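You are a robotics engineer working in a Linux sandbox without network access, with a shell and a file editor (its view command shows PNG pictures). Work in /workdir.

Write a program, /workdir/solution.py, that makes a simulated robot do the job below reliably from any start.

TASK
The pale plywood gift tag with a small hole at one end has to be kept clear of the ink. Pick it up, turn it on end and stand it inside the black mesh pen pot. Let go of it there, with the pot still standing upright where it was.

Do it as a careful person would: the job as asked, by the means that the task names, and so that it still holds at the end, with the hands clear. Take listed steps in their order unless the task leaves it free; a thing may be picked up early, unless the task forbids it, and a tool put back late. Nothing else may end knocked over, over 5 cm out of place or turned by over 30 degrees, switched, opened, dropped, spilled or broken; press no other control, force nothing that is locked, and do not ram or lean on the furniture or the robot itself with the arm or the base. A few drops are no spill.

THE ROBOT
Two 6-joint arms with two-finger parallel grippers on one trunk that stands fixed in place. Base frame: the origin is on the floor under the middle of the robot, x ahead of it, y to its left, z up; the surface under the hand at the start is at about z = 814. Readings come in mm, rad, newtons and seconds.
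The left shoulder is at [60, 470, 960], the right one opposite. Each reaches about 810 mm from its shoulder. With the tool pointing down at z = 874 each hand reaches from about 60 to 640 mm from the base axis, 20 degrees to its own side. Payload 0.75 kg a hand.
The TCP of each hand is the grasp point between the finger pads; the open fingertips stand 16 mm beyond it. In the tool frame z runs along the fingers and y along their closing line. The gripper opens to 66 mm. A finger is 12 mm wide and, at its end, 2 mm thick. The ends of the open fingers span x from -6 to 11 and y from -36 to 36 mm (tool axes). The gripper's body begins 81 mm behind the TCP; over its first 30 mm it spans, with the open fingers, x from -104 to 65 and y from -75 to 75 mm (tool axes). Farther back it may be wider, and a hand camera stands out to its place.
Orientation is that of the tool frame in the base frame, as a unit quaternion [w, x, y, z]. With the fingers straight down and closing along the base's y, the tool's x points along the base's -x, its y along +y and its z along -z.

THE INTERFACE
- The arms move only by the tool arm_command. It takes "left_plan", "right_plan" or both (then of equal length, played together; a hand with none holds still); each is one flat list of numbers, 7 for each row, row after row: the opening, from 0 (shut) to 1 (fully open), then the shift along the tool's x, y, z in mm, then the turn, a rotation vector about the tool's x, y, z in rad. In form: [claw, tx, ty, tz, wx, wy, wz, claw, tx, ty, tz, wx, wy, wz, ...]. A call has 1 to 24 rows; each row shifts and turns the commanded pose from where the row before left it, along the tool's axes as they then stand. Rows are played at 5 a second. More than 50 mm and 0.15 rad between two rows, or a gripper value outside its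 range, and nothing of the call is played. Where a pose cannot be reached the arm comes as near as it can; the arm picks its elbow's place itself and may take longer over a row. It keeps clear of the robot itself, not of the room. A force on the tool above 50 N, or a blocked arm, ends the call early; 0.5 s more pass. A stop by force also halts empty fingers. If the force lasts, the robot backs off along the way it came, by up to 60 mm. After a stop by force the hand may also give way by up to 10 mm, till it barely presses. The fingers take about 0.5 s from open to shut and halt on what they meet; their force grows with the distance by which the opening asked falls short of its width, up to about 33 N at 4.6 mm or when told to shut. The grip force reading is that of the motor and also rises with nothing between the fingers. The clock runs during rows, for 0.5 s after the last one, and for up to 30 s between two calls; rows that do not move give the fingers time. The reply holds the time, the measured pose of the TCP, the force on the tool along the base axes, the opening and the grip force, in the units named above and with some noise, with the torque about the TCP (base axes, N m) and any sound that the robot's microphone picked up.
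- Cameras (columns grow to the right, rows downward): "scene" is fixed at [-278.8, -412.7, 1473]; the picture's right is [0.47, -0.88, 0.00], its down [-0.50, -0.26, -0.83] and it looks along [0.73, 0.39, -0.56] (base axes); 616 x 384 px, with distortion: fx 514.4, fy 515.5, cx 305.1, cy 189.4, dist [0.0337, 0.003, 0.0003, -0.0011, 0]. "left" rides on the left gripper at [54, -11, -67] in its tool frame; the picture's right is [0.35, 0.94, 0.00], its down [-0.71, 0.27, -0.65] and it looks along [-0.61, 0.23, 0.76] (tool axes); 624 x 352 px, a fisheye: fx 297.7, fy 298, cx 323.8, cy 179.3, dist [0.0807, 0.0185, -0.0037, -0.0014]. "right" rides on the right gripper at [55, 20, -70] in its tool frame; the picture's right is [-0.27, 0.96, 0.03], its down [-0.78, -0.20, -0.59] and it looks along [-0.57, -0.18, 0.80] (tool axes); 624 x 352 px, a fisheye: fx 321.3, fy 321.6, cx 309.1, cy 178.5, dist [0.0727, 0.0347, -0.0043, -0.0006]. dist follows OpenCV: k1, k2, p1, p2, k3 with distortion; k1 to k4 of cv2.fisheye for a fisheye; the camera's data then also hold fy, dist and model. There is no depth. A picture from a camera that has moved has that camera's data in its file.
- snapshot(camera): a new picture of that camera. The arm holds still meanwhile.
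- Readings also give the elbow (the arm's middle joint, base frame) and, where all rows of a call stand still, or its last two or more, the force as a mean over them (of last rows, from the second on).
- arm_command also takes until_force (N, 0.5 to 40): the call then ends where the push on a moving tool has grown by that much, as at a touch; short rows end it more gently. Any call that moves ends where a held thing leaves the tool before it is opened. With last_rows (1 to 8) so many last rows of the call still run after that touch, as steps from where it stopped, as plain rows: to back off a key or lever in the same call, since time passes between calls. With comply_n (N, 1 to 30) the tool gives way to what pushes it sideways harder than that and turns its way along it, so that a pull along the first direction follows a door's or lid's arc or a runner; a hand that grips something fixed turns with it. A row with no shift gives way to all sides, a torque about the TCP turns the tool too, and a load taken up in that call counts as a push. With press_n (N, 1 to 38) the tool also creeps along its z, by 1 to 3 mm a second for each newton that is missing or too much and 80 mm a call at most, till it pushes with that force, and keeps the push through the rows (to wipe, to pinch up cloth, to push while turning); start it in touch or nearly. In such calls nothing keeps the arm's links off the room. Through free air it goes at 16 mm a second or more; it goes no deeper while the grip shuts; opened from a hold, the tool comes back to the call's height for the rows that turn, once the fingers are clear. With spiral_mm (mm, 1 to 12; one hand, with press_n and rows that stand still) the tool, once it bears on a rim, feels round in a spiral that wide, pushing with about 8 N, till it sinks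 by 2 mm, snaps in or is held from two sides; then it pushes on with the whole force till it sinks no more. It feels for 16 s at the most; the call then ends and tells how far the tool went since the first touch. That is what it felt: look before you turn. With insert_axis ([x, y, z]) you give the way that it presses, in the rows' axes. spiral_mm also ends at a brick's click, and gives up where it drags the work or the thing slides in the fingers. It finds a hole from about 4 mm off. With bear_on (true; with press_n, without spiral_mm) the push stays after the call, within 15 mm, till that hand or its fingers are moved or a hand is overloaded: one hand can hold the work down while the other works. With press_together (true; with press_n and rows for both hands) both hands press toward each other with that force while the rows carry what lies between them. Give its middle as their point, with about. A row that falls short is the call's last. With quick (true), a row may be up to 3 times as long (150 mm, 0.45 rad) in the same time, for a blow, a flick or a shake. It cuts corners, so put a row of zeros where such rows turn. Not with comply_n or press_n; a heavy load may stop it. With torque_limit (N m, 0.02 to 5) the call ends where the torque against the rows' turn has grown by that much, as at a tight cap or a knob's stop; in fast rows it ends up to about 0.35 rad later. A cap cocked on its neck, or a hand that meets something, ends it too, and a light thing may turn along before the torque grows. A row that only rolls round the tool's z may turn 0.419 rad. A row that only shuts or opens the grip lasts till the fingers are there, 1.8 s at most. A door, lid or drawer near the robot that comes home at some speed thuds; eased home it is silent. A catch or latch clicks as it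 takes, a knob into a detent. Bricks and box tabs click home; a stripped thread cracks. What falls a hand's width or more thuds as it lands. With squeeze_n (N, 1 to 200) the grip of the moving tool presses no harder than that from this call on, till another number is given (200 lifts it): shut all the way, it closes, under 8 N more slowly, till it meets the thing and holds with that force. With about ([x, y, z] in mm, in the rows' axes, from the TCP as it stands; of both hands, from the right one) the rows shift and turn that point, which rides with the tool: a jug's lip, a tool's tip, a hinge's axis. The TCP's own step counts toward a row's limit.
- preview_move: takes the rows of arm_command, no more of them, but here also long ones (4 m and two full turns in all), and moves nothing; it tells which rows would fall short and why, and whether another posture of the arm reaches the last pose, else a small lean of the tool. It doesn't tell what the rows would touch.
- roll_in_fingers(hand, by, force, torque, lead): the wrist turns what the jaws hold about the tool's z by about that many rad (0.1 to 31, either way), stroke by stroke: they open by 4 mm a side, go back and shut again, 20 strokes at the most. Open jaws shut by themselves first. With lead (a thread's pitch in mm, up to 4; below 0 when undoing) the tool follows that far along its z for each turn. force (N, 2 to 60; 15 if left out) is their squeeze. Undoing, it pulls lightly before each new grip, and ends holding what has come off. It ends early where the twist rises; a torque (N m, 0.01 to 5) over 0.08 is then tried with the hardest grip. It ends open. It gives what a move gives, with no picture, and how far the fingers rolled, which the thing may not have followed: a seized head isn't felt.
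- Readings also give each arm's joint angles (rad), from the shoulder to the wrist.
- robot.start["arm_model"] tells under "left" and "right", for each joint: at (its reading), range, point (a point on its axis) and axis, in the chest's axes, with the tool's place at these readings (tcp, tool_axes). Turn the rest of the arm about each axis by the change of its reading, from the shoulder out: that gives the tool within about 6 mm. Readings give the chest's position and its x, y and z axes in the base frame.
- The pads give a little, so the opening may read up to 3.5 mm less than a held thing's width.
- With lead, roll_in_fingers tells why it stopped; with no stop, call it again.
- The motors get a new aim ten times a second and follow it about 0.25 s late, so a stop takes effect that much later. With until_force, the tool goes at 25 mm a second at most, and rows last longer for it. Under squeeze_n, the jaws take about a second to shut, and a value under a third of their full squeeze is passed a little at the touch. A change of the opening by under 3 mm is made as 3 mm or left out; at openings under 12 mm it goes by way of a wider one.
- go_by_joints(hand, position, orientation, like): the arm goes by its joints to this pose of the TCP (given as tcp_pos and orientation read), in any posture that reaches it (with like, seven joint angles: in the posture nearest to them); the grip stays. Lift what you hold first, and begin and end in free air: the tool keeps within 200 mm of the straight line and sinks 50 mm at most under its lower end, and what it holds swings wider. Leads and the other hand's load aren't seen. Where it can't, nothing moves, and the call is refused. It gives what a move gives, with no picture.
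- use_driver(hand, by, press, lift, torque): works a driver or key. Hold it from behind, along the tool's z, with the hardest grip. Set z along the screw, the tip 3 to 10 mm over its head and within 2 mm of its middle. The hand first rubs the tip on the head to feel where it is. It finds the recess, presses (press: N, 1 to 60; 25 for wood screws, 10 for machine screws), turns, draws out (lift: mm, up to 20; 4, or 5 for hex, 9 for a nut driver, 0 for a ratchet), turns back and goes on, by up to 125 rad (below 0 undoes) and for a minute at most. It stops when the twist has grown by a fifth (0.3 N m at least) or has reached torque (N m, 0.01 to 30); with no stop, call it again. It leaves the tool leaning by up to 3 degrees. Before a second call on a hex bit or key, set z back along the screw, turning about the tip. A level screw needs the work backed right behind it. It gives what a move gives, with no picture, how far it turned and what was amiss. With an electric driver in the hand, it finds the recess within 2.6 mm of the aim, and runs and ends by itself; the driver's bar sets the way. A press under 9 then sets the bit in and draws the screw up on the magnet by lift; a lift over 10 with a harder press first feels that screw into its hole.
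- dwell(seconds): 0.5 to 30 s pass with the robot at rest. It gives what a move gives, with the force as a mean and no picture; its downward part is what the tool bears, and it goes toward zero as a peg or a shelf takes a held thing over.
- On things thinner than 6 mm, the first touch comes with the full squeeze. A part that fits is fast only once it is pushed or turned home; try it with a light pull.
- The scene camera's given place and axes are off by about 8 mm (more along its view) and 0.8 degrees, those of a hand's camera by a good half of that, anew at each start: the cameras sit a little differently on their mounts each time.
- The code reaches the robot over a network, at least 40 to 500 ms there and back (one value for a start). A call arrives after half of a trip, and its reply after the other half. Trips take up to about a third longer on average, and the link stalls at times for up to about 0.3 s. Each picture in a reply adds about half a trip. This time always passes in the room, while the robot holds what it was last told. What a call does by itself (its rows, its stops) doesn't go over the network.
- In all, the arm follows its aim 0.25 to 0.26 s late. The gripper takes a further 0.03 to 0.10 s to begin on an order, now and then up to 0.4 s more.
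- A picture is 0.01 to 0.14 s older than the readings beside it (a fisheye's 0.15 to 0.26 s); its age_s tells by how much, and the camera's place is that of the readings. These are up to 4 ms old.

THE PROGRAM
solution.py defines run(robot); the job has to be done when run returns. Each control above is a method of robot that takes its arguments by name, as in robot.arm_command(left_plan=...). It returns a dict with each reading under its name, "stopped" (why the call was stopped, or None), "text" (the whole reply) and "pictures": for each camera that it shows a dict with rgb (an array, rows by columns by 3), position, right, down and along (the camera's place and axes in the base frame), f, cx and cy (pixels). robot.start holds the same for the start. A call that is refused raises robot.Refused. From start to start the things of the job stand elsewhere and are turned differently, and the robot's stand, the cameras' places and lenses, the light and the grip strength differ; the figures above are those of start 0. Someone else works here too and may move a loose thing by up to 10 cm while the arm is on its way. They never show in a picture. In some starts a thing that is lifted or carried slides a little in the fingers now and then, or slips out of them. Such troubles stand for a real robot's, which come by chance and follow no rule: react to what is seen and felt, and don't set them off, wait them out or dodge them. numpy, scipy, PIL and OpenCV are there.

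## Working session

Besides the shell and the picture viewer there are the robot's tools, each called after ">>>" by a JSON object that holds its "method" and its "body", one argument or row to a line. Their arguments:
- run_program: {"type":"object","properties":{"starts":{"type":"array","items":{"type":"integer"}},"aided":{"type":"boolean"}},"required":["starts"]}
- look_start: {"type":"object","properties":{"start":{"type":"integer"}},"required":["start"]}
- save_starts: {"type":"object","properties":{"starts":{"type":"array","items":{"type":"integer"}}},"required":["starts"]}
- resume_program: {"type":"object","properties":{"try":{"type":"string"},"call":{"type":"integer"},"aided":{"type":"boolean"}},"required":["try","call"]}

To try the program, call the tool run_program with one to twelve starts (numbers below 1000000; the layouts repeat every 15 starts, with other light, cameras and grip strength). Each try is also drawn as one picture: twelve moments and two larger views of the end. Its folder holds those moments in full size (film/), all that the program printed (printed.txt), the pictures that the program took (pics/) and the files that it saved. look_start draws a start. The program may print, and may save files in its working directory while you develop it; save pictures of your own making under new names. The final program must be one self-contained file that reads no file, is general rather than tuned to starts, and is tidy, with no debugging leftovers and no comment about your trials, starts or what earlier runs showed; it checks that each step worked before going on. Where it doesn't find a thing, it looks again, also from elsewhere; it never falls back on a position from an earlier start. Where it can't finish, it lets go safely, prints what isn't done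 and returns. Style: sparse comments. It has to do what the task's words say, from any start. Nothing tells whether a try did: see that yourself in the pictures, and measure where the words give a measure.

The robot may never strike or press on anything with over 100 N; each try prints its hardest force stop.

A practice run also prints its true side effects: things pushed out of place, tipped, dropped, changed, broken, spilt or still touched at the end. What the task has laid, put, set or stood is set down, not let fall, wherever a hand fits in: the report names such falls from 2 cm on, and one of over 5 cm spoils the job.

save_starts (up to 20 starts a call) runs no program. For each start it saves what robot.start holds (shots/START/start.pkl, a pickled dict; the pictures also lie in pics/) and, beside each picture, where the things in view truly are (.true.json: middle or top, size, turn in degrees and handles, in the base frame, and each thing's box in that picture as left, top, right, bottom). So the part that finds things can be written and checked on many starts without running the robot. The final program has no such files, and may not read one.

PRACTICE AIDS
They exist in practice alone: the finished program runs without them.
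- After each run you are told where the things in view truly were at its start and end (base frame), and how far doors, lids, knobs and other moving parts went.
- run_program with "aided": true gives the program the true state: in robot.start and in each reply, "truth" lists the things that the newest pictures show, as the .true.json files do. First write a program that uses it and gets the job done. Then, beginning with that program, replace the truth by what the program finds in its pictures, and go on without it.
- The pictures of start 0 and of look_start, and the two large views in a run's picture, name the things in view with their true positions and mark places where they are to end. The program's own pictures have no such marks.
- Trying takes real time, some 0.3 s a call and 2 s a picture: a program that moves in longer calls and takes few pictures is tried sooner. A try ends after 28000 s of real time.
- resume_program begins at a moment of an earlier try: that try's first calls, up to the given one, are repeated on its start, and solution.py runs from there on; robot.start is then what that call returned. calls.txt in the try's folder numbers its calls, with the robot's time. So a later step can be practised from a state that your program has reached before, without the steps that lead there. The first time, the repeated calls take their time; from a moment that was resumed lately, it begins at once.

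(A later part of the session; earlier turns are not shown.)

```bash
cd /workdir && cat parts/a_base.py parts/b_view.py parts/c_fingers.py parts/d_tag.py parts/e_pot.py
```

```text
"""Stand the plywood gift tag on end in the mesh pen pot.

One hand lifts the tag by its long edges and turns it upright. The other takes it by
its faces from above, lowers it to the pot's floor and lets go.
"""
from collections import namedtuple
from contextlib import suppress
from copy import copy
from itertools import product
from operator import itemgetter

import cv2
import numpy as np
from scipy.ndimage import map_coordinates
from scipy.optimize import least_squares
from scipy.spatial.distance import cdist
from scipy.spatial.transform import Rotation

inverse, norm, first_item = np.linalg.inv, np.linalg.norm, itemgetter(0)

UP, LEVEL = np.array([0.0, 0.0, 1.0]), np.array([1.0, 1.0, 0.0])
FULL_GAP = 66.0
TIP = np.array([4.1, 0.0, 16.0])  # middle of the fingertips, tool frame
DESK = np.array([[170.0, -480.0], [800.0, 520.0]])  # corners of the area that is searched


def turn(vector):
    return Rotation.from_rotvec(vector).as_matrix()


def turn_vector(matrix):
    return Rotation.from_matrix(matrix).as_rotvec()


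def unit(v):
    v = np.asarray(v, float)
    return v / np.maximum(np.linalg.norm(v, axis=-1, keepdims=True), 1e-12)


def frame(position=(0, 0, 0), axes=np.eye(3)):
    pose = np.eye(4)
    pose[:3, :3], pose[:3, 3] = axes, position
    return pose


def axes_from(x, z):
    z = unit(z)
    y = unit(np.cross(z, x))
    return np.stack([np.cross(y, z), y, z], 1)


def apply(pose, points):
    return np.asarray(points, float) @ pose[:3, :3].T + pose[:3, 3]


def nudged(pose, step):
    return frame(pose[:3, 3] + step[:3], turn(step[3:6]) @ pose[:3, :3])


def shifted(pose, shift):
    return frame(pose[:3, 3] + shift, pose[:3, :3])


def difference(a, b):
    return np.r_[a[:3, 3] - b[:3, 3], turn_vector(a[:3, :3] @ b[:3, :3].T)]


def heading(angle):
    return np.array([np.cos(angle), np.sin(angle), 0.0])


def bearing(v):
    return np.arctan2(v[1], v[0])


class View:
    """A picture with its lens and its camera's pose."""

    def __init__(self, picture, pose=None, name="scene"):
        self.name = name
        self.rgb = np.asarray(picture["rgb"])
        self.hidden = np.zeros(self.rgb.shape[:2], np.uint8)
        self.glare = cv2.erode(np.uint8(smooth(self.rgb, 1.0).min(2) > 244), np.ones((5, 5), np.uint8))
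        self.focal = np.array([picture["f"], picture.get("fy", picture["f"])])
        self.centre = np.array([picture["cx"], picture["cy"]])
        self.dist = np.r_[picture.get("dist", []), np.zeros(5)]
        self.fisheye = picture.get("model") == "fisheye"
        if pose is None:
            pose = frame(picture["position"], axes_from(picture["right"], picture["along"]))
        self.pose = pose

    def project(self, points):
        local = (np.asarray(points, float) - self.pose[:3, 3]) @ self.pose[:3, :3]
        flat, depth, k = local[..., :2], local[..., 2:], self.dist
        if self.fisheye:
            r = np.maximum(norm(flat, axis=-1, keepdims=True), 1e-9)
            t = np.minimum(np.arctan2(r, depth), 1.6)
            flat = flat / r * t * (1 + k[0] * t**2 + k[1] * t**4 + k[2] * t**6 + k[3] * t**8)
        else:
            flat = flat / np.maximum(depth, 1.0)
            r2 = np.minimum((flat**2).sum(-1, keepdims=True), 2.0)
            skew = k[[3, 2]]
            flat = flat * (1 + k[0] * r2 + k[1] * r2**2 + k[4] * r2**3 + 2 * (flat @ skew)[..., None]) + r2 * skew
        return flat * self.focal + self.centre

    def shows(self, pixels):
        size = np.array(self.rgb.shape[1::-1])
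        return ((pixels > 3) & (pixels < size - 4)).all(-1) & (lookup(self.hidden, pixels) == 0)

    def edge_normals(self, points, tangents):
        """Pixels of outline points, and the picture's normals to the outline there."""
        pixels = self.project(points)
        along = unit(self.project(points + 0.1 * tangents) - pixels)
        return pixels, along[..., ::-1] * [1, -1]


def smooth(image, sigma=0.7):
    return cv2.GaussianBlur(image.astype(np.float32), (0, 0), sigma)


def sample(image, pixels):
    if image.ndim == 3:
        return np.stack([sample(layer, pixels) for layer in np.moveaxis(image, 2, 0)], -1)
    return map_coordinates(image, [pixels[..., 1], pixels[..., 0]], order=1, mode="nearest")


def contrast(image, outside, inside):
    """In a grey picture the rise in brightness; in a coloured one any change."""
    return outside - inside if image.ndim == 2 else norm(outside - inside, axis=-1)


def lookup(image, pixels):
    columns = np.clip(np.rint(pixels[..., 0]), 0, image.shape[1] - 1).astype(np.intp)
    rows = np.clip(np.rint(pixels[..., 1]), 0, image.shape[0] - 1).astype(np.intp)
    return image[rows, columns]


def grid(*spans):
    return np.stack(np.meshgrid(*spans, indexing="ij"), -1).reshape(-1, len(spans))


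def span(half, step):
    return np.linspace(-half, half, 2 * int(round(half / step)) + 1)


def find_steps(image, pixels, normals, reach):
    """Place and size of the strongest contrast along each normal."""
    offsets = span(reach + 1, 0.25)
    line = pixels[:, None] + offsets[:, None] * normals[:, None]
    along = (normals[:, ::-1] * [1, -1])[:, None]
    profile = np.mean([sample(image, line + k * along) for k in (-1.5, 0, 1.5)], 0)
    rise, offsets = contrast(image, profile[:, 8:], profile[:, :-8]), offsets[4:-4]
    near = np.abs(offsets - offsets[rise.argmax(1)][:, None]) <= 1.5
    weight = (np.maximum(rise - 0.6 * rise.max(1)[:, None], 0) + 1e-9) * near
    return pixels + (weight @ offsets / weight.sum(1))[:, None] * normals, rise.max(1)


Fit = namedtuple("Fit", "pose covariance agrees visible")


def fit_outline(view, image, pose, points, tangents, slack, least_rise, pixels=None, tolerance=0.8):
    """Move a pose till its outline lies on the picture's edges."""
    step = np.zeros(6)
    for reach in (5, 3, 2.5):
        now = nudged(pose, step)
        expected, normals = view.edge_normals(apply(now, points), tangents @ now[:3, :3].T)
        found, rise = find_steps(image, expected if pixels is None else pixels, normals, reach)
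        pixels = None
        visible = view.shows(found) & (lookup(view.glare, found) == 0)
        used = visible & (rise > least_rise)

        def misfit(x):
            gaps = ((view.project(apply(nudged(pose, x), points)) - found) * normals).sum(1)
            return np.r_[gaps * used / 0.4, x / slack]

        solved = least_squares(misfit, step, x_scale="jac", loss="cauchy" if reach < 5 else "soft_l1", max_nfev=30)
        step = solved.x
    agrees = used & (np.abs(solved.fun[:-6]) * 0.4 < tolerance)
    covariance = inverse(solved.jac.T @ solved.jac + np.diag(0.1 / np.square(slack)))
    return Fit(nudged(pose, step), covariance, agrees, visible)


def slide_outline(view, image, pose, points, tangents, reach, turns=(0,)):
    """Shift, zoom and turn an outline in the picture to where it meets the most edges."""
    pixels, normals = view.edge_normals(apply(pose, points), tangents @ pose[:3, :3].T)
    seen = view.shows(pixels)
    middle = pixels[seen].mean(0) if seen.any() else pixels.mean(0)
    shifts = grid(*[span(reach, 2)] * 2)[:, None]
    best, best_score = pixels, -np.inf
    for zoom, angle in grid(1 + span(min(reach, 32) / 400, 0.04), turns):
        spin = turn(angle * UP)[:2, :2]
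        placed = middle + zoom * (pixels - middle) @ spin.T
        tried, out = placed[::2] + shifts, 2 * normals[::2] @ spin.T
        rise = np.clip(contrast(image, lookup(image, tried + out), lookup(image, tried - out)), -10, 20)
        score = np.where(view.shows(tried), rise, 3).mean(1)
        if score.max() > best_score:
            best, best_score = placed + shifts[score.argmax()], score.max()
    return best


# Outline of one open finger as its hand camera sees it, tool frame.
FINGER = np.array([[15.13, 47.83, -14], [9.02, 35.15, 15.91], [9.02, 33, 15.91], [-0.73, 33, 16], [-17.13, 37.46, -30]])


def calibrate_mount(view):
    """Camera pose in the tool frame, from the outline of the open fingers, and the share of it that agrees."""
    points, tangents = [], []
    for side in (-1, 1):
        corners = FINGER * [1, side, 1]
        for i, share in ((0, np.linspace(0, 0.92, 14)), (2, np.linspace(0.2, 0.8, 10)), (3, np.linspace(0.06, 1, 16))):
            edge = corners[i + 1] - corners[i]
            points += list(corners[i] + share[:, None] * edge)
            tangents += [-side * unit(edge)] * len(share)
    points, tangents = np.array(points), np.array(tangents)
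    grey = smooth(view.rgb.mean(2))
    light = np.log(grey + 10)
    normals = view.edge_normals(points, tangents)[1]
    shifts = grid(*[span(16.5, 1.5)] * 3)
    pixels = view.project(points - shifts[:, None])
    score = np.clip(sample(light, pixels + 4 * normals) - sample(light, pixels - 4 * normals), -0.2, 0.5).mean(1)
    fits = []
    for _ in range(4):
        shift = shifts[score.argmax()]
        score[norm(shifts - shift, axis=1) < 3.5] = -1
        fits.append(fit_outline(view, grey, frame(-shift), points, tangents, [10] * 3 + [0.001] * 3, 15))
    best = max(fits, key=lambda fit: fit.agrees.sum())
    return inverse(best.pose) @ view.pose, best.agrees.mean()


def finger_mask(view, gap):
    """The pixels that the hand's own fingers cover; the view is in the tool frame."""
    mask = np.zeros(view.rgb.shape[:2], np.uint8)
    corners = np.vstack([[[21, 62, -42]], FINGER, [[-27, 40, -58], [18, 42, -62], [24, 62, -62]]])
    corners = corners - [0, (FULL_GAP - gap) / 2, 0]
    rim = np.concatenate([np.linspace(a, b, 8) for a, b in zip(corners, np.roll(corners, -1, 0))])
    for side in (-1, 1):
        cv2.fillPoly(mask, [np.round(view.project(rim * [1, side, 1])).astype(np.int32)], 1)
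    return cv2.dilate(mask, np.ones((7, 7), np.uint8))


# The tag at scale 1: x runs toward the hole, z stands out of the face that is seen.
TAG_LENGTH, TAG_WIDTH, TAG_THICKNESS = 90.0, 60.0, 4.0
TAG_CORNERS = np.array([[-45, -30, 0], [33, -30, 0], [45, -16, 0], [45, 16, 0], [33, 30, 0], [-45, 30, 0.0]])
TAG_HOLE = np.array([38.0, 0.0, 0.0])
TAG_FACE = grid(np.linspace(-38, 28, 12), span(24, 6), [0])
CROSS = np.array([[1, 0, 0], [-1, 0, 0], [0, 1, 0], [0, -1, 0]])


def tag_outline():
    points, tangents, sides = [], [], []
    for side, (a, b) in enumerate(zip(TAG_CORNERS, np.roll(TAG_CORNERS, -1, 0))):
        along, count = unit(b - a), int(norm(b - a) / 3)
        points += list(np.linspace(a + 2.5 * along, b - 2.5 * along, count))
        tangents += [-along] * count
        sides += [side] * count
    return np.array(points), np.array(tangents), np.array(sides)


TAG_POINTS, TAG_TANGENTS, TAG_SIDES = tag_outline()


def tint(view):
    """A coloured picture in which shadows count for little."""
    light = 50 * np.log(smooth(view.rgb) + 15)
    return light - 0.75 * light.mean(2, keepdims=True)


def tag_images(view):
    """Two grey pictures in which the tag is darker than the desk, by brightness and by paleness; a third for any background."""
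    rgb = smooth(view.rgb)
    return -rgb[..., 2], smooth(-200 * (rgb[..., 2] + 10) / (rgb[..., :2].max(2) + 30), 0.5), 3 * tint(view)


def tag_quality(view, fit, scale):
    """The share of the visible outline that agrees; 0 where it can't be the tag."""
    counts = np.bincount(TAG_SIDES, fit.agrees, 6)
    if min(counts[:2].sum(), counts[3:5].sum()) < 5 or max(counts[5], counts[1:4].sum()) < 7:
        return 0.0
    grey = smooth(view.rgb.mean(2), 0.5)

    def shades(points):
        pixels = view.project(apply(fit.pose, points * scale))
        return sample(grey, pixels)[view.shows(pixels)]

    face = shades(TAG_FACE)
    if len(face) < 20 or np.median(face) < 45 or np.median(np.abs(np.diff(face))) > 0.05 * np.median(face):
        return 0.0
    hole, around = shades(TAG_HOLE + 0.7 * CROSS), shades(TAG_HOLE + 4.8 * CROSS)
    if len(around) == len(hole) == 4 and hole.min() > 0.92 * min(around.min(), np.median(face)):
        return 0.0
    return fit.agrees.sum() / max(fit.visible.sum(), 40)


def looks_like_tag(view, fit, scale):
    """A stricter test for a new find: a plain face, the cut corners, and the hole in sight."""
    face, hole = (view.project(apply(fit.pose, points * scale)) for points in (TAG_FACE, TAG_HOLE + 4.8 * CROSS))
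    tints = sample(tint(view), face[view.shows(face)])
    plain = np.percentile(norm(tints - np.median(tints, 0), axis=1), 90) < 4
    return plain and view.shows(hole).all() and fit.agrees.mean() > 0.65 and fit.agrees[np.isin(TAG_SIDES, (1, 3))].mean() > 0.4


def track_tag(view, pose, scale, reach, tilt=0.05, least=0.7):
    """Fit the tag near where it is expected; None if it isn't there."""
    best, best_quality = None, least
    for image in tag_images(view):
        points = TAG_POINTS * scale
        pixels = slide_outline(view, image, pose, points, TAG_TANGENTS, reach, span(0.1, 0.05))
        fit = fit_outline(view, image, pose, points, TAG_TANGENTS, [60, 60, 60, tilt, tilt, 0.3], 4, pixels)
        quality = tag_quality(view, fit, scale)
        if quality > best_quality:
            best, best_quality = fit, quality
        if quality > 0.9:
            break
    return best


def track_held_tag(view, pose, scale, reach=12):
    """Fit a held tag, which may have slid in its plane, against any background; None if it isn't there."""
    flip = np.eye(4)
    if apply(inverse(pose), view.pose[:3, 3])[2] < 0:
        flip = frame(-TAG_THICKNESS * scale * UP, np.diag([1, -1, -1]))
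    view = copy(view)
    view.pose = inverse(pose @ flip) @ view.pose
    image, points = tint(view), TAG_POINTS * scale
    face = view.project(TAG_FACE * scale)
    if view.shows(face).mean() < 0.3:
        return None
    unlike = norm(image - np.median(sample(image, face[view.shows(face)]), 0), axis=2)
    shifts = grid(span(reach, 1.5), span(reach, 1.5), [0])
    best, best_score = None, -np.inf
    for angle in span(reach / 50, 0.04):
        spin = turn(angle * UP)
        pixels, normals = view.edge_normals(points @ spin.T + shifts[:, None], TAG_TANGENTS @ spin.T)
        inside, outside = pixels - 3 * normals, pixels + 3 * normals
        edges = np.minimum(norm(lookup(image, outside) - lookup(image, inside), axis=-1), 6) - np.minimum(lookup(unlike, inside), 12) / 3
        score = np.where(view.shows(pixels), edges, 1).mean(1) - 0.01 * norm(shifts, axis=1)
        if score.max() > best_score:
            best, best_score = frame(shifts[score.argmax()], spin), score.max()
    fit = fit_outline(view, image, best, points, TAG_TANGENTS, [10, 10, 3, 0.005, 0.02, 0.1], 1.5, tolerance=1.0)
    counts = np.bincount(TAG_SIDES, fit.agrees, 6)
    if min(counts[0], counts[4], counts[[1, 2, 3, 5]].sum()) < 4 or fit.agrees.sum() < 0.5 * max(fit.visible.sum(), 40):
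        return None
    return pose @ flip @ fit.pose @ flip


def clutter(view, pose, scale):
    """How sharp the edges are on the desk toward the tag's +x, +y, -x and -y; a middling figure where it isn't seen."""
    edges = norm(np.gradient(np.log(smooth(view.rgb, 1.0) + 20), axis=(0, 1)), axis=(0, 3))
    figures = []
    for side, extent in enumerate([TAG_LENGTH, TAG_WIDTH] * 2):
        strip = grid(extent / 2 + np.arange(8, 27, 2), span(30, 2), [-TAG_THICKNESS]) @ turn(side * np.pi / 2 * UP).T
        pixels = view.project(apply(pose, strip * scale))
        seen = lookup(edges, pixels)[view.shows(pixels)]
        figures.append(np.percentile(seen, 92) if len(seen) > 100 else 0.08)
    return figures


def oblongs(view, image, height, scale, zooms):
    """Plain oblongs of the tag's size on the desk, the clearest first: (score, place, yaw, zoom)."""
    cell, middle = 2.5, DESK.mean(0)
    xs, ys = (np.arange(low, high, cell) for low, high in DESK.T)
    pixels = view.project(grid(xs, ys, [height])).reshape(len(xs), -1, 2).swapaxes(0, 1)
    flat = sample(image, pixels)
    flat[~view.shows(pixels)] = np.nan
    size = int(np.hypot(len(xs), len(ys)))
    found = []
    for yaw in np.radians(np.arange(0, 180, 6)):
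        spin = turn(yaw * UP)[:2, :2]
        warp = np.c_[spin, (middle - DESK[0]) / cell - spin @ [size / 2, size / 2]]
        level = cv2.warpAffine(flat, warp, (size, size), flags=cv2.INTER_LINEAR | cv2.WARP_INVERSE_MAP, borderValue=[np.nan] * 3)
        steps = [contrast(level, np.roll(level, way, k), np.roll(level, -way, k)) for k in (0, 1) for way in (1, -1)]
        steps = np.nan_to_num(np.clip(steps, -25, 25))
        busy = cv2.blur(np.abs(steps).sum(0), (20, 12))
        near, far, tail, head = (cv2.blur(step, box) for step, box in zip(steps, [(26, 1)] * 2 + [(1, 14)] * 2))
        for zoom in zooms:
            a, b = (int(round(side * scale * zoom / 2 / cell)) for side in (TAG_LENGTH, TAG_WIDTH))
            score = 2 * np.minimum(np.roll(near, b, 0), np.roll(far, -b, 0)) + np.roll(tail, a, 1) + np.roll(head, -a, 1) - busy
            _, best, _, place = cv2.minMaxLoc(score)
            found.append((best, middle + spin @ (np.array(place) - size / 2) * cell, yaw, zoom))
    return sorted(found, key=first_item, reverse=True)


def search_tag(view, height, scale, zooms):
    """Look for the tag lying flat anywhere on the desk."""
    bright, pale, coloured = tag_images(view)
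    eye, found = view.pose[:3, 3], []
    for image in (bright + pale, coloured):
        tried = []
        for _, place, yaw, zoom in oblongs(view, image, height, scale, zooms):
            if len(tried) < 8 and sum(norm(place - other) < 25 for other in tried) < 2:
                tried.append(place)
                for way in (yaw, yaw + np.pi):
                    fit = track_tag(view, frame(eye + (np.r_[place, height] - eye) / zoom, turn(way * UP)), scale, 4, tilt=0.02)
                    if fit and looks_like_tag(view, fit, scale):
                        found.append(fit)
            if any(fit.agrees.mean() > 0.97 for fit in found):
                break
        if found:
            return max(found, key=lambda fit: fit.agrees.sum())
    return None


# The pot at scale 1; its frame sits in the middle of the rim's top.
POT_RADIUS, POT_BORE, POT_HEIGHT, POT_FLOOR = 40.4, 37.5, 96.5, 3.0
POT_RIM, POT_FOOT = 5.0, 9.0
RING = np.array([heading(a) for a in np.linspace(0, 2 * np.pi, 48, endpoint=False)])


def pot_outline(eye):
    """The rim's outer and inner edge and the foot's outer edge, seen from this point of the pot's frame."""
    along = np.cross(UP, RING)
    bands = ((POT_RADIUS, 0, POT_RIM, 1), (POT_BORE, 0, POT_RIM, -1), (POT_RADIUS - 0.5, POT_HEIGHT - POT_FOOT, POT_HEIGHT, 1))
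    points, tangents = [], []
    for radius, top, bottom, side in bands:
        outward = side * np.cross(along, eye - radius * RING + top * UP)
        points.append(radius * RING - np.where(outward[:, 2:] > 0, top, bottom) * UP)
        tangents.append(-side * along)
    return np.concatenate(points), np.concatenate(tangents)


def track_pot(view, rim, scale, reach):
    """Fit the upright pot near where it is expected; None if it isn't there."""
    image = smooth(view.rgb[..., :2].mean(2))
    pose = frame(rim)
    points, tangents = pot_outline((view.pose[:3, 3] - rim) / scale)
    pixels = slide_outline(view, image / 2, pose, points * scale, tangents, reach)
    fit = fit_outline(view, image, pose, points * scale, tangents, [60, 60, 60, 0.02, 0.02, 0.001], 6, pixels, 1.0)
    outer, inner, foot = fit.agrees.reshape(3, -1).mean(1)
    pixels = view.project(apply(fit.pose, (RING * 0.6 * POT_RADIUS - (POT_HEIGHT - POT_FLOOR) * UP) * scale))
    around = view.project(apply(fit.pose, (RING * 1.4 * POT_RADIUS - POT_HEIGHT * UP) * scale))
    dark = np.percentile(sample(image, pixels), 30) < 0.7 * np.percentile(sample(image, around), 75)
    return fit if dark and min(outer, foot) > 0.3 and inner > 0.15 and outer + inner + foot > 1.3 else None


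def pale_share(view, pot, scale):
    """The share of the pot's black floor, as seen through its mouth, that something pale covers."""
    eye, depth = apply(inverse(pot), view.pose[:3, 3]) / scale, POT_HEIGHT - POT_FLOOR
    floor = grid(span(32, 1), span(32, 1), [-depth])
    mouth = floor + (eye - floor) * depth / (eye[2] + depth)
    open_to_view = np.maximum(norm(floor[:, :2], axis=1), norm(mouth[:, :2], axis=1)) < 32
    pixels = view.project(apply(pot, floor[open_to_view] * scale))
    red = smooth(view.rgb[..., 0])
    shades = sample(red, pixels)[view.shows(pixels)]
    wire = np.median(sample(red, view.project(apply(pot, RING * (POT_RADIUS + POT_BORE) / 2 * scale))))
    desk = np.median(sample(red, view.project(apply(pot, (RING * 2 * POT_RADIUS - POT_HEIGHT * UP) * scale))))
    return np.mean(shades > wire + 0.25 * (desk - wire)) if len(shades) > 200 else 0.0


def search_pot(view, desk, scale, zooms):
    """Look for the pot standing anywhere on the desk."""
    light = np.log(smooth(view.rgb[..., :2].mean(2), 1.0) + 10)
    eye, ring = view.pose[:3, 3], RING[::3]
    places = grid(*(np.arange(low, high, 4.0) for low, high in DESK.T), [desk])
    pixels = view.project(places)
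    places = places[view.shows(pixels) & (lookup(light, pixels) < lookup(cv2.dilate(light, np.ones((99, 99))), pixels) - 0.3)]
    if not len(places):
        return None

    def shades(size, radius, height):
        return lookup(light, view.project(places[:, None] + (ring * radius + height * UP) * size))

    scores = []
    for size in scale * np.asarray(zooms):
        wire = shades(size, POT_RADIUS - 1.5, POT_HEIGHT - POT_RIM / 2)
        beside = np.minimum(*(shades(size, POT_RADIUS + k, POT_HEIGHT - POT_RIM / 2) for k in (-10, 6)))
        foot = shades(size, POT_RADIUS + 10, POT_FLOOR) - np.maximum(*(shades(size, r, POT_FLOOR) for r in (15, 33)))
        scores.append(2 * np.clip(beside - wire, -0.1, 0.25).mean(1) + np.clip(foot, -0.3, 0.5).mean(1))
    scores, found = np.array(scores), []
    for _ in range(5):
        k, i = np.unravel_index(scores.argmax(), scores.shape)
        scores[:, norm(places - places[i], axis=1) < 10] = -np.inf
        found.append(track_pot(view, eye + (places[i] - eye) / zooms[k] + POT_HEIGHT * scale * UP, scale, 12))
    return max(filter(None, found), key=lambda fit: fit.agrees.sum(), default=None)
```

```bash
cd /workdir && cat parts/f_arm.py parts/g_belief.py parts/h_plan.py
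```

```text
JOINTS = [0, 1, 3, 4, 5, 6]
WRIST, FOREARM_RADIUS = 200.0, 35.0
REST = np.array([0.25, -0.1, 1.44, 0, 1.7, 0])


class Arm:
    """Kinematics and state of one arm."""

    def __init__(self, name, start):
        model = start["arm_model"][name]
        chest = frame(start["chest position"], np.array(start["chest axes"]).T)
        self.name = name
        self.zero = np.array(model["at"])[JOINTS]
        self.limits = np.array(model["range"])[JOINTS]
        self.points = apply(chest, np.array(model["point"])[JOINTS])
        self.axes = unit(np.array(model["axis"])[JOINTS] @ chest[:3, :3].T)
        self.home = chest @ frame(model["tcp"], axes_from(model["tool_axes"][0], model["tool_axes"][2]))
        self.shoulder = self.points[1]
        self.read(start)
        self.command, self.anchored = self.pose, False
        self.opening = 1.0
        self.load = None  # pose of the held tag, tool frame
        self.mount, self.mount_quality = None, 0.0
        # Friction: the lead of each joint's command when it last moved, the way it went, and its dead band.
        self.lead, self.way = np.zeros(6), np.zeros(6)
        self.band = np.radians([0.3, 1.9, 0.4, 0.25, 0.25, 0.25])

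    def read(self, reply):
        w, x, y, z = reply[self.name + "_orientation"]
        self.pose = frame(reply[self.name + "_tcp_pos"], Rotation.from_quat([x, y, z, w]).as_matrix())
        self.q = np.array(reply[self.name + "_joint angles"])[JOINTS]
        self.gap = reply[self.name + "_finger_gap"]
        self.force = np.array(reply[self.name + "_force"])

    def chain(self, q):
        """Tool pose and Jacobian at joint angles q."""
        pose, points, axes = np.eye(4), [], []
        for point, axis, rotation in zip(self.points, self.axes, turn(self.axes * (q - self.zero)[:, None])):
            points.append(apply(pose, point))
            axes.append(pose[:3, :3] @ axis)
            pose = pose @ frame(point - rotation @ point, rotation)
        pose = pose @ self.home
        return pose, np.c_[np.cross(axes, pose[:3, 3] - points), axes].T

    def forearm(self, q):
        """Tool pose, and points along the forearm."""
        pose, jacobian = self.chain(q)
        back = jacobian[3:, 3] * np.sign(self.axes[3] @ (self.points[2] - self.points[4]))
        return pose, apply(pose, [0, 0, -WRIST]) + np.outer(range(30, 300, 30), back)

    def solve(self, pose, seed=None):
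        """Joint angles for a pose, and the miss that is left (mm)."""
        q = (self.q if seed is None else seed).copy()
        weight = np.array([1, 1, 1, 200, 200, 200.0])
        for _ in range(60):
            reached, jacobian = self.chain(q)
            miss = difference(pose, reached) * weight
            if norm(miss) < 0.02:
                break
            jacobian = jacobian * weight[:, None]
            step = np.linalg.solve(jacobian.T @ jacobian + (4 + norm(miss)) * np.eye(6), jacobian.T @ miss)
            q = np.clip(q + step * min(1, 0.4 / np.abs(step).max()), *self.limits.T)
        return q, norm(miss)

    def reaching(self, position, q):
        """The posture with the wrist joints of q that puts the TCP at a position."""
        for _ in range(6):
            reached, jacobian = self.chain(q)
            q = q + np.r_[np.clip(np.linalg.lstsq(jacobian[:3, :3], position - reached[:3, 3], rcond=1e-3)[0], -0.4, 0.4), 0, 0, 0]
        return np.clip(q, self.limits[:, 0] + 0.12, self.limits[:, 1] - 0.12)

    def postures(self, pose):
        """The joint angles that reach a pose well clear of the limits and of full stretch."""
        out = apply(pose, [0, 0, -WRIST]) - self.shoulder
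        if norm(out) > 598 or norm(out[:2]) < 190:
            return []
        bend = 2 * np.arccos(norm(out) / 606)
        swing = np.arctan2(out[1], out[0]) * np.sign(self.axes[0, 2])
        arm = [swing, 1.373 - np.arcsin(out[2] / norm(out)) - bend / 2, bend + 0.196]
        straight, jacobian = self.chain(np.r_[arm, 0, 0, 0])
        roll, pitch = jacobian[3:, 3], jacobian[3:, 4]
        basis = np.stack([roll, pitch, np.cross(roll, pitch)], 1)
        m = basis.T @ pose[:3, :3] @ straight[:3, :3].T @ basis
        found = []
        for k in (1, -1):
            wrist = np.arctan2(k * m[1, 0], -k * m[2, 0]), k * np.arccos(np.clip(m[0, 0], -1, 1)), np.arctan2(k * m[0, 1], k * m[0, 2])
            q = np.r_[arm, wrist]
            if (q > self.limits[:, 0] + 0.15).all() and (q < self.limits[:, 1] - 0.15).all() and abs(q[4]) > 0.25:
                found.append(q)
        return sorted(found, key=lambda q: abs(q[3]))

    def leads(self, step, held):
        """How far the command has to lead each joint for it to make this step."""
        way = np.sign(step)
        low, high = (self.lead + (k - self.way) / 2 * self.band for k in (-1, 1))
        return np.where(np.abs(step) > 0.001, np.where(way > 0, high, low), np.clip(held, low, high))

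    def held(self):
        return np.clip(self.solve(self.command)[0] - self.q, -0.1, 0.1)

    def learn(self, before, step):
        """Update the friction figures after a free move from the joint angles before, whose last step is given."""
        held, moved = self.held(), self.q - before
        for j in range(6):
            way = np.sign(step[j] if abs(step[j]) > 0.001 else moved[j])
            change = (held[j] - self.lead[j]) * way
            if abs(moved[j]) > 0.001:
                if way == -self.way[j] and np.abs(moved).max() < 0.15 and change > 0:
                    self.band[j] = change
                self.lead[j], self.way[j] = held[j], way
            elif way == self.way[j] and change > 0:
                self.lead[j] = held[j]
            elif way == -self.way[j]:
                self.band[j] = max(self.band[j], change)


class Belief:
    """Kalman filter over the desk's height, the two things, and the errors of arms and cameras."""

    OFFSETS = {"left": slice(0, 6), "right": slice(6, 12)}
    CAMERA = {"left": slice(12, 15), "right": slice(15, 18), "scene": slice(18, 24)}
    PLACE = {"tag": slice(24, 28), "pot": slice(28, 32)}  # x, y, height over the desk, yaw
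    SCALE = {"tag": 32, "pot": 33}
    DESK = 34
    LOOSE = np.array([300, 300, 1.5, 3.0])

    def __init__(self, arms, scene):
        self.arms, self.scene = arms, scene
        self.reset()

    def reset(self):
        self.x = np.r_[np.zeros(32), 1.0, 1.0, 765.0]
        joints = np.radians([1.0, 0.6, 0.7, 2.5, 2.0, 2.0])
        spread = np.r_[joints, joints, [0.005] * 6, [7] * 3, [0.009] * 3, self.LOOSE, self.LOOSE, 0.07, 0.07, 50]
        self.covariance = np.diag(spread**2)
        self.known, self.aslant = set(), False

    @property
    def desk(self):
        return self.x[self.DESK]

    def spread(self, index):
        return np.sqrt(self.covariance[index, index])

    def scale(self, thing):
        return self.x[self.SCALE[thing]]

    def offsets(self, arm):
        return self.x[self.OFFSETS[arm.name]]

    def joints(self, arm):
        return arm.q + self.offsets(arm)

    def tool(self, arm):
        return arm.chain(self.joints(arm))[0]

    def camera(self, name, x=None):
        x = self.x if x is None else x
        if name == "scene":
            return nudged(self.scene, x[self.CAMERA[name]])
        arm = self.arms[name]
        return arm.chain(arm.q + x[self.OFFSETS[name]])[0] @ frame(axes=turn(x[self.CAMERA[name]])) @ arm.mount

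    def pose(self, thing, x=None):
        x = self.x if x is None else x
        place = x[self.PLACE[thing]]
        top = x[self.DESK] + x[self.SCALE[thing]] * (TAG_THICKNESS if thing == "tag" else POT_HEIGHT)
        return frame(place[:3] + top * UP, turn(place[3] * UP))

    def update(self, thing, view, fit):
        """Take in a fit, as the same place or as a new one; False if it is neither."""
        scale = self.scale(thing)
        lever = np.eye(6)
        lever[:3, 3:] = np.cross(np.eye(3), fit.pose[:3, 3] - view.pose[:3, 3]).T
        noise = 4 * fit.covariance + lever @ np.diag([0.9] * 3 + [0.004] * 3) ** 2 @ lever.T
        sight = 0.005 * (fit.pose[:3, 3] - view.pose[:3, 3])
        noise[:3, :3] += np.outer(sight, sight)
        size = 6 if thing == "tag" else 3

        def misfit(x):
            seen = inverse(self.camera(view.name, x)) @ self.pose(thing, x)
            seen[:3, 3] *= scale / x[self.SCALE[thing]]
            return weight @ difference(view.pose @ seen, fit.pose)[:size]

        for moved in (False, True) if thing in self.known else (True,):
            x, covariance, place = self.x.copy(), self.covariance.copy(), self.PLACE[thing]
            if moved:
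                x[place] = *fit.pose[:2, 3], 0, np.arctan2(fit.pose[1, 0], fit.pose[0, 0])
                covariance[place, :] = covariance[:, place] = 0
                covariance[place, place] = np.diag(self.LOOSE**2)
            # Once it has moved, the tag may lie aslant on the edge of something.
            aslant = self.aslant or (moved and thing == "tag" and thing in self.known)
            weight = inverse(np.linalg.cholesky((noise + aslant * np.diag([0, 0, 2, 0.04, 0.04, 0]) ** 2)[:size, :size]))
            root = np.linalg.cholesky(covariance)
            solved = least_squares(lambda u: np.r_[u, misfit(x + root @ u)], np.zeros(len(x)), method="lm", xtol=1e-3)
            if 2 * solved.cost < (40 if moved else 22):
                self.x, self.aslant = x + root @ solved.x, aslant
                self.covariance = root @ inverse(solved.jac.T @ solved.jac) @ root.T
                self.known.add(thing)
                view.pose = self.camera(view.name)
                return True
        return False


def box_points(box):
    return grid(*(np.linspace(low, high, max(2, int((high - low) / 25) + 2)) for low, high in np.transpose(box)))


def box_distance(points, box):
    outside = np.maximum(box[0] - points, points - box[1])
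    return norm(np.maximum(outside, 0), axis=-1) + np.minimum(outside.max(-1), 0)


# Rail, camera, bracket and wrist of a hand, tool frame; the robot's own deck, base frame.
BODY = np.array([
    [[-35, -77, -108], [45, 77, -66]],
    [[30, -35, -100], [68, 35, -55]],
    [[-112, -32, -145], [-30, 32, -86]],
    [[-36, -36, -235], [36, 36, -108]],
], float)
DECK = np.array([[-200, -610, 785], [174, 610, 838]], float)
BODY_POINTS = np.concatenate([box_points(box) for box in BODY])
FINGER_POINTS = np.array([
    [x, side * (35 + 0.45 * back), 16 - back]
    for back in range(0, 90, 12) for x in (-1 - 0.36 * back, 4, 9 + 0.2 * back) for side in (-1, 1)
])
HAND_POINTS = np.concatenate([BODY_POINTS, FINGER_POINTS])
SHUT_POINTS = np.concatenate([BODY_POINTS, FINGER_POINTS - np.sign(FINGER_POINTS) * [0, FULL_GAP / 2, 0]])
JOINT_LEVERS = np.array([550, 500, 400, 150, 220, 100])
STROKE_COST = 6.0
DRAW_BACK = 45.0  # how far the first hand backs away from the tag it has passed on

Plan = namedtuple("Plan", "cost giver taker grasp grasp_joints upright giver_joints pinch")
Stroke = namedtuple("Stroke", "arm start shift joints")


def hands_apart(a, b):
    """Least distance between one hand's body and the other hand."""
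    return min(box_distance(apply(inverse(p) @ q, HAND_POINTS), box).min() for p, q in ((a, b), (b, a)) for box in BODY)


def front_points(arm):
    """The fingers and what they hold, tool frame."""
    fingers = FINGER_POINTS - np.sign(FINGER_POINTS) * [0, (FULL_GAP - arm.gap) / 2, 0]
    return fingers if arm.load is None else np.r_[fingers, apply(arm.load, TAG_POINTS[::3])]


def hovering(tool, height):
    """Over a grasp, and a little toward the camera's side so that the tag stays in view."""
    return shifted(tool, height * (UP + 0.2 * unit(tool[:3, 0] * LEVEL)))


def shortfall(value, wanted):
    return max(0.0, 1 - value / wanted) ** 2


def awkwardness(q):
    return 4 * shortfall(q[2] - 0.5, 0.35) + 3 * shortfall(abs(q[4]) - 0.2, 0.5) + 0.3 * max(0, abs(q[3]) - 1.2)


class Planner:
    """Chooses hands and postures. The upright tag's frame sits in its middle, with z up and y across its faces."""

    def __init__(self, belief):
        self.belief = belief
        self.free_spot = None  # where the tag was first seen: clear desk

    def other(self, arm):
        return self.belief.arms["right" if arm.name == "left" else "left"]

    def pot_distance(self, points):
        if "pot" not in self.belief.known:
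            return np.inf
        local = points - self.belief.pose("pot")[:3, 3]
        outside = np.stack([norm(local[:, :2], axis=1) - POT_RADIUS * self.belief.scale("pot"), local[:, 2]], 1)
        return (norm(np.maximum(outside, 0), axis=1) + np.minimum(outside.max(1), 0)).min()

    def fence_distance(self, points):
        """Beside the working area tall things may stand, so the hands keep high there."""
        outside = np.stack([330 - points[:, 0], 400 - np.abs(points[:, 1]), points[:, 2] - self.belief.desk - 210])
        return outside.max(0).min()

    def room(self, tool, hand=HAND_POINTS, leeway=0):
        """Least distance of a hand from the pot, the deck and the low things on the desk."""
        points = apply(tool, hand)
        over_desk = points[:len(BODY_POINTS), 2].min() - self.belief.desk - 22
        return min(over_desk, self.pot_distance(points), box_distance(points, DECK).min() - 5, self.fence_distance(points) + leeway)

    def clearance(self, arm):
        """A function that gives a posture's least distance from everything, the other arm included."""
        other = self.other(arm)
        their_tool, their_forearm = other.forearm(self.belief.joints(other))
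        their_front, their_hand = apply(their_tool, front_points(other)), apply(their_tool, HAND_POINTS)

        def distance(q):
            tool, forearm = arm.forearm(q)
            front = apply(tool, front_points(arm))
            limbs = [self.pot_distance(forearm), cdist(forearm, their_hand).min(), cdist(apply(tool, HAND_POINTS), their_forearm).min()]
            return min(
                self.room(tool, np.r_[BODY_POINTS, front_points(arm)], 25), hands_apart(tool, their_tool), min(limbs) - FOREARM_RADIUS,
                cdist(front, their_front).min(), front[:, 2].min() - self.belief.desk - 25)

        return distance

    def route(self, arm, goal):
        """Joint waypoints to a posture, the shortest that pass everything; None if there are none."""
        start, clearance = self.belief.joints(arm), self.clearance(arm)
        first, last = clearance(start), clearance(goal)
        rise, swing = -np.eye(6)[[1, 0]]
        routes = [[goal]] + [[start + k * rise, goal + k * rise, goal] for k in (0.12, 0.25, 0.4)]
        for waist, elbow, wrist, up, out in grid(*[[0, 0.5, 1]] * 3, [0, 0.15, 0.3], [0, 0.4]):
            routes.append([start + (goal - start) * [waist, elbow, elbow, wrist, wrist, wrist] + up * rise + out * swing, goal])
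        for out, up in grid([0, 0.35, 0.7], [0, 0.25]):
            routes.append([start + out * swing, np.r_[REST[:3], (start + goal)[3:] / 2], goal + up * rise, goal])
        routes.sort(key=lambda stops: norm(np.diff([start] + stops, axis=0) * JOINT_LEVERS, axis=1).sum())
        if arm.load is not None:  # a carried tag keeps low and near the straight line, over clear desk and away from the ink
            (a, b), shares = (arm.chain(q)[0][:3, 3] for q in (start, goal)), np.linspace(0, 1, 6)[1:]
            routes[:0] = [
                [arm.reaching(a + (b - a) * k + arch * np.sin(np.pi * k) * UP, start + (goal - start) * k**power) for k in shares]
                for arch, power in product((0, 25, 50, 80), (1, 1.5))
            ]

        def passes(q, margin):
            near = [room - 3 + norm((q - end) * JOINT_LEVERS) / 8 for room, end in ((first, start), (last, goal))]
            return clearance(q) >= min(margin, *near)

        for margin, stops in product((35 if arm.load is None else 25, 15) if last > 5 else (), routes):
            legs = [np.linspace(a, b, int(norm((b - a) * JOINT_LEVERS) / 25) + 2) for a, b in zip([start] + stops, stops)]
            if all(passes(q, margin) for k in (2, 0, 1, 3) for q in np.concatenate(legs)[k::4]):
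                return stops
        return None

    def lookout(self, arm, target, distances, slopes, bearings):
        """A posture whose camera sees the target between the fingertips; earlier choices are preferred."""
        eye, clearance = arm.mount[:3, 3], self.clearance(arm)
        sight = axes_from([1, 0, 0], TIP + [14, 0, 0] - eye)
        best, least = None, np.inf
        for i, j, k in np.ndindex(len(distances), len(slopes), len(bearings)):
            along = np.cos(slopes[j]) * heading(bearings[k]) - np.sin(slopes[j]) * UP
            axes = axes_from(-UP, along) @ sight.T
            tool = frame(target - distances[i] * along - axes @ eye, axes)
            for q in arm.postures(tool) if i + j + k < least else []:
                room = clearance(q)
                cost = i + j + k + awkwardness(q) + abs(q[3]) + 8 * shortfall(room, 60)
                if room > 25 and cost < least:
                    best, least = arm.solve(tool, q)[0], cost
        return best

    def grasps(self, tag):
        """Ways to take the lying tag by its long edges: (cost, arm, tool in the tag's frame, joints)."""
        thickness = TAG_THICKNESS * self.belief.scale("tag")
        found = []
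        for way, lean, along in grid([1, -1], np.radians(span(36, 6)), [0, -18, 14]):
            axes = axes_from([way, 0, 0], -UP) @ turn([0, -lean, 0])
            grasp = frame([along, 0, 5 * abs(np.sin(lean)) - thickness] - axes @ TIP, axes)
            room = self.room(tag @ grasp)
            for arm in self.belief.arms.values() if room > 5 else []:
                if not arm.postures(hovering(tag @ grasp, 70)):
                    continue
                for q in arm.postures(tag @ grasp):
                    cost = awkwardness(q) + abs(q[3]) / 2 + 8 * lean**2 + 24 * shortfall(room, 28) + abs(along) / 10
                    found.append((cost, arm, grasp, q))
        return sorted(found, key=first_item)

    def pinch(self, lean):
        """The second hand's tool in the upright tag's frame."""
        axes = axes_from([-1, 0, 0], -UP) @ turn([0, -lean, 0])
        scale = self.belief.scale("tag")
        tip = [min(18 * scale, 24 * np.tan(lean)), 0, TAG_LENGTH / 2 * scale - max(16, 23 - 10 * lean)]
        return frame(tip - axes @ TIP, axes)

    def over_pot(self, arm, pinch):
        """The best heading for lowering the tag into the pot: (cost, its pose over the rim, joints)."""
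        rim, half = self.belief.pose("pot")[:3, 3], TAG_LENGTH / 2 * self.belief.scale("tag")
        best = (np.inf, None, None)
        for twist in span(0.75, 0.25):
            above = frame(rim + (half + 30) * UP, turn((bearing(rim - arm.shoulder) + twist) * UP))
            inside = shifted(above, -(POT_HEIGHT * self.belief.scale("pot") + 30) * UP) @ pinch
            room = box_distance(apply(inside, BODY_POINTS), DECK).min()
            for high, low in zip(arm.postures(above @ pinch)[:1], arm.postures(inside)[:1]):
                cost = max(awkwardness(high), awkwardness(low)) + twist**2 + 8 * shortfall(room, 35)
                if room > 8 and cost < best[0]:
                    best = (cost, above, high)
        return best

    def meetings(self, taker):
        """Places where the second hand could take the upright tag: (cost, the tag's pose, pinch)."""
        side = np.sign(taker.shoulder[1])
        pinches = [(lean, self.pinch(lean)) for lean in np.radians(range(0, 51, 5))]
        pinch_cost, pinch = min(((self.over_pot(taker, pinch)[0] + 14 * lean**2, pinch) for lean, pinch in pinches), key=first_item)
        found = []
        for height, ahead, aside, twist in grid([120, 150, 185, 230], [35, -15, 85, -70], [0, -60, 60, 130], [0, 0.3, 0.6, 0.9]):
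            place = self.free_spot + [ahead, aside * side, height]
            facing = turn((bearing(place - taker.shoulder) + side * twist) * UP)
            from_pot = norm((place - self.belief.pose("pot")[:3, 3])[:2])
            base = pinch_cost + (height - 120) / 50 + max(35 - ahead, (ahead - 35) / 3) / 40 + abs(aside) / 120 + twist**2
            base += 6 * shortfall(from_pot, 160)
            best, least = None, np.inf
            for tilt in np.radians([0, 12, -12, 24, -24, 36, 48]) if self.pot_distance(place[None] - 45 * UP) > 45 else []:
                held, cost = frame(place, facing @ turn([0, -tilt, 0])), base + 3 * tilt**2
                if cost >= least:
                    break
                for high, low in zip(taker.postures(shifted(held @ pinch, 80 * UP))[:1], taker.postures(held @ pinch)):
                    room = self.room(held @ pinch)
                    cost += max(awkwardness(high), awkwardness(low)) + 8 * shortfall(room, 40)
                    if room > 15 and cost < least:
                        best, least = held, cost
            if best is not None:
                found.append((least, best, pinch))
        return sorted(found, key=first_item)

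    def plan(self, tag, meetings):
        middle = [0, 0, -TAG_THICKNESS / 2 * self.belief.scale("tag")]
        best, least = None, np.inf
        grasps = [option for option in self.grasps(tag) if meetings[option[1]]]
        for grasp_cost, giver, grasp, grasp_joints in grasps[:24]:
            for (meeting_cost, held, pinch), end in product(meetings[giver], (-1, 1)):
                cost = grasp_cost + meeting_cost + max(0, end * apply(grasp, TIP)[0] - 6) / 3
                if cost >= least:
                    continue
                face = np.sign(held[:3, 1] @ (giver.shoulder - held[:3, 3]))
                upright = frame(middle, axes_from([0, face * end, 0], [end, 0, 0]))
                tool = held @ inverse(upright) @ grasp
                for q in giver.postures(tool):
                    total = cost + awkwardness(q) + 0.15 * np.abs(q - grasp_joints)[3:].sum()
                    if total >= least:
                        continue
                    drawn_back = held @ inverse(upright) @ shifted(grasp, DRAW_BACK * UP)
                    room, apart = min(self.room(tool), self.room(drawn_back, leeway=25)), hands_apart(tool, held @ pinch)
                    total += 8 * shortfall(room, 40) + 8 * shortfall(apart, 40)
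                    if min(room, apart) > 12 and total < least:
                        best, least = Plan(total, giver, self.other(giver), grasp, grasp_joints, upright, q, pinch), total
        return best

    def stroke(self, tip, shift):
        """How shut fingertips can be set down at this point and moved along the desk."""
        best, least = None, np.inf
        for lean, toward, roll in grid(np.radians([0, 12, 24, 34, 42]), *[np.radians(range(0, 360, 30))] * 2):
            axes = turn(lean * np.cross(UP, heading(toward))) @ axes_from(heading(roll), -UP)
            start, overhang = frame(tip - axes @ TIP, axes), -axes[:, 2] @ unit(shift)
            for arm in self.belief.arms.values() if 4 * lean**2 < least else []:
                stops = [arm.postures(shifted(start, move))[:1] for move in (70 * UP, 0, shift, shift + 40 * UP)]
                if all(stops) and np.ptp(stops, axis=0).max() < 1.2:
                    room = min(self.room(shifted(start, k * shift), SHUT_POINTS) for k in np.linspace(0, 1, 4))
                    cost = 4 * lean**2 + 8 * max(overhang, 0) ** 2 + 16 * shortfall(room, 35) + max(awkwardness(q) for q, in stops)
                    if room > 8 and cost < least:
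                        best, least = Stroke(arm, start, shift, stops[0][0]), cost
        return best

    def choose(self, crowded):
        """A plan for the tag as it lies, and a stroke if it had better be pushed elsewhere first."""
        tag, scale = self.belief.pose("tag"), self.belief.scale("tag")
        meetings = {arm: self.meetings(self.other(arm)) for arm in self.belief.arms.values()}
        plan, back = self.plan(tag, meetings), (self.free_spot - tag[:3, 3]) * LEVEL
        cost = plan.cost + 20 * (crowded[1::2].any() and norm(back) > 40) if plan else np.inf
        if cost < STROKE_COST + 3:
            return plan, None
        outline, options = apply(tag, TAG_POINTS * scale), []
        for side, slant, length in product(range(4), (0, -0.35, 0.35), (35, 60, 85)):
            way = -heading(bearing(tag[:3, 0]) + side * np.pi / 2 + slant)
            astray = norm(length * way - back)
            passing = min(self.pot_distance(outline + k * way) for k in np.linspace(5, length, 8))
            if astray < max(45, norm(back)) and passing > min(self.pot_distance(outline) - 1, 10):
                later = self.plan(shifted(tag, length * way), meetings)
                total = STROKE_COST + (later.cost if later else 100) + astray / 25 + 2 * abs(slant)
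                behind = (TAG_WIDTH if side % 2 else TAG_LENGTH) / 2 * scale / np.cos(slant) + 14
                options.append((total + 25 * crowded[side], np.r_[tag[:2, 3], self.belief.desk] - behind * way, (length + 12) * way))
                options.append((total + 30, tag[:3, 3] + 18 * way, length * way))  # drawn by its face, which may skid
        strokes = (self.stroke(tip, shift) for total, tip, shift in sorted(options, key=first_item) if total < cost)
        return plan, next(filter(None, strokes), None)
```

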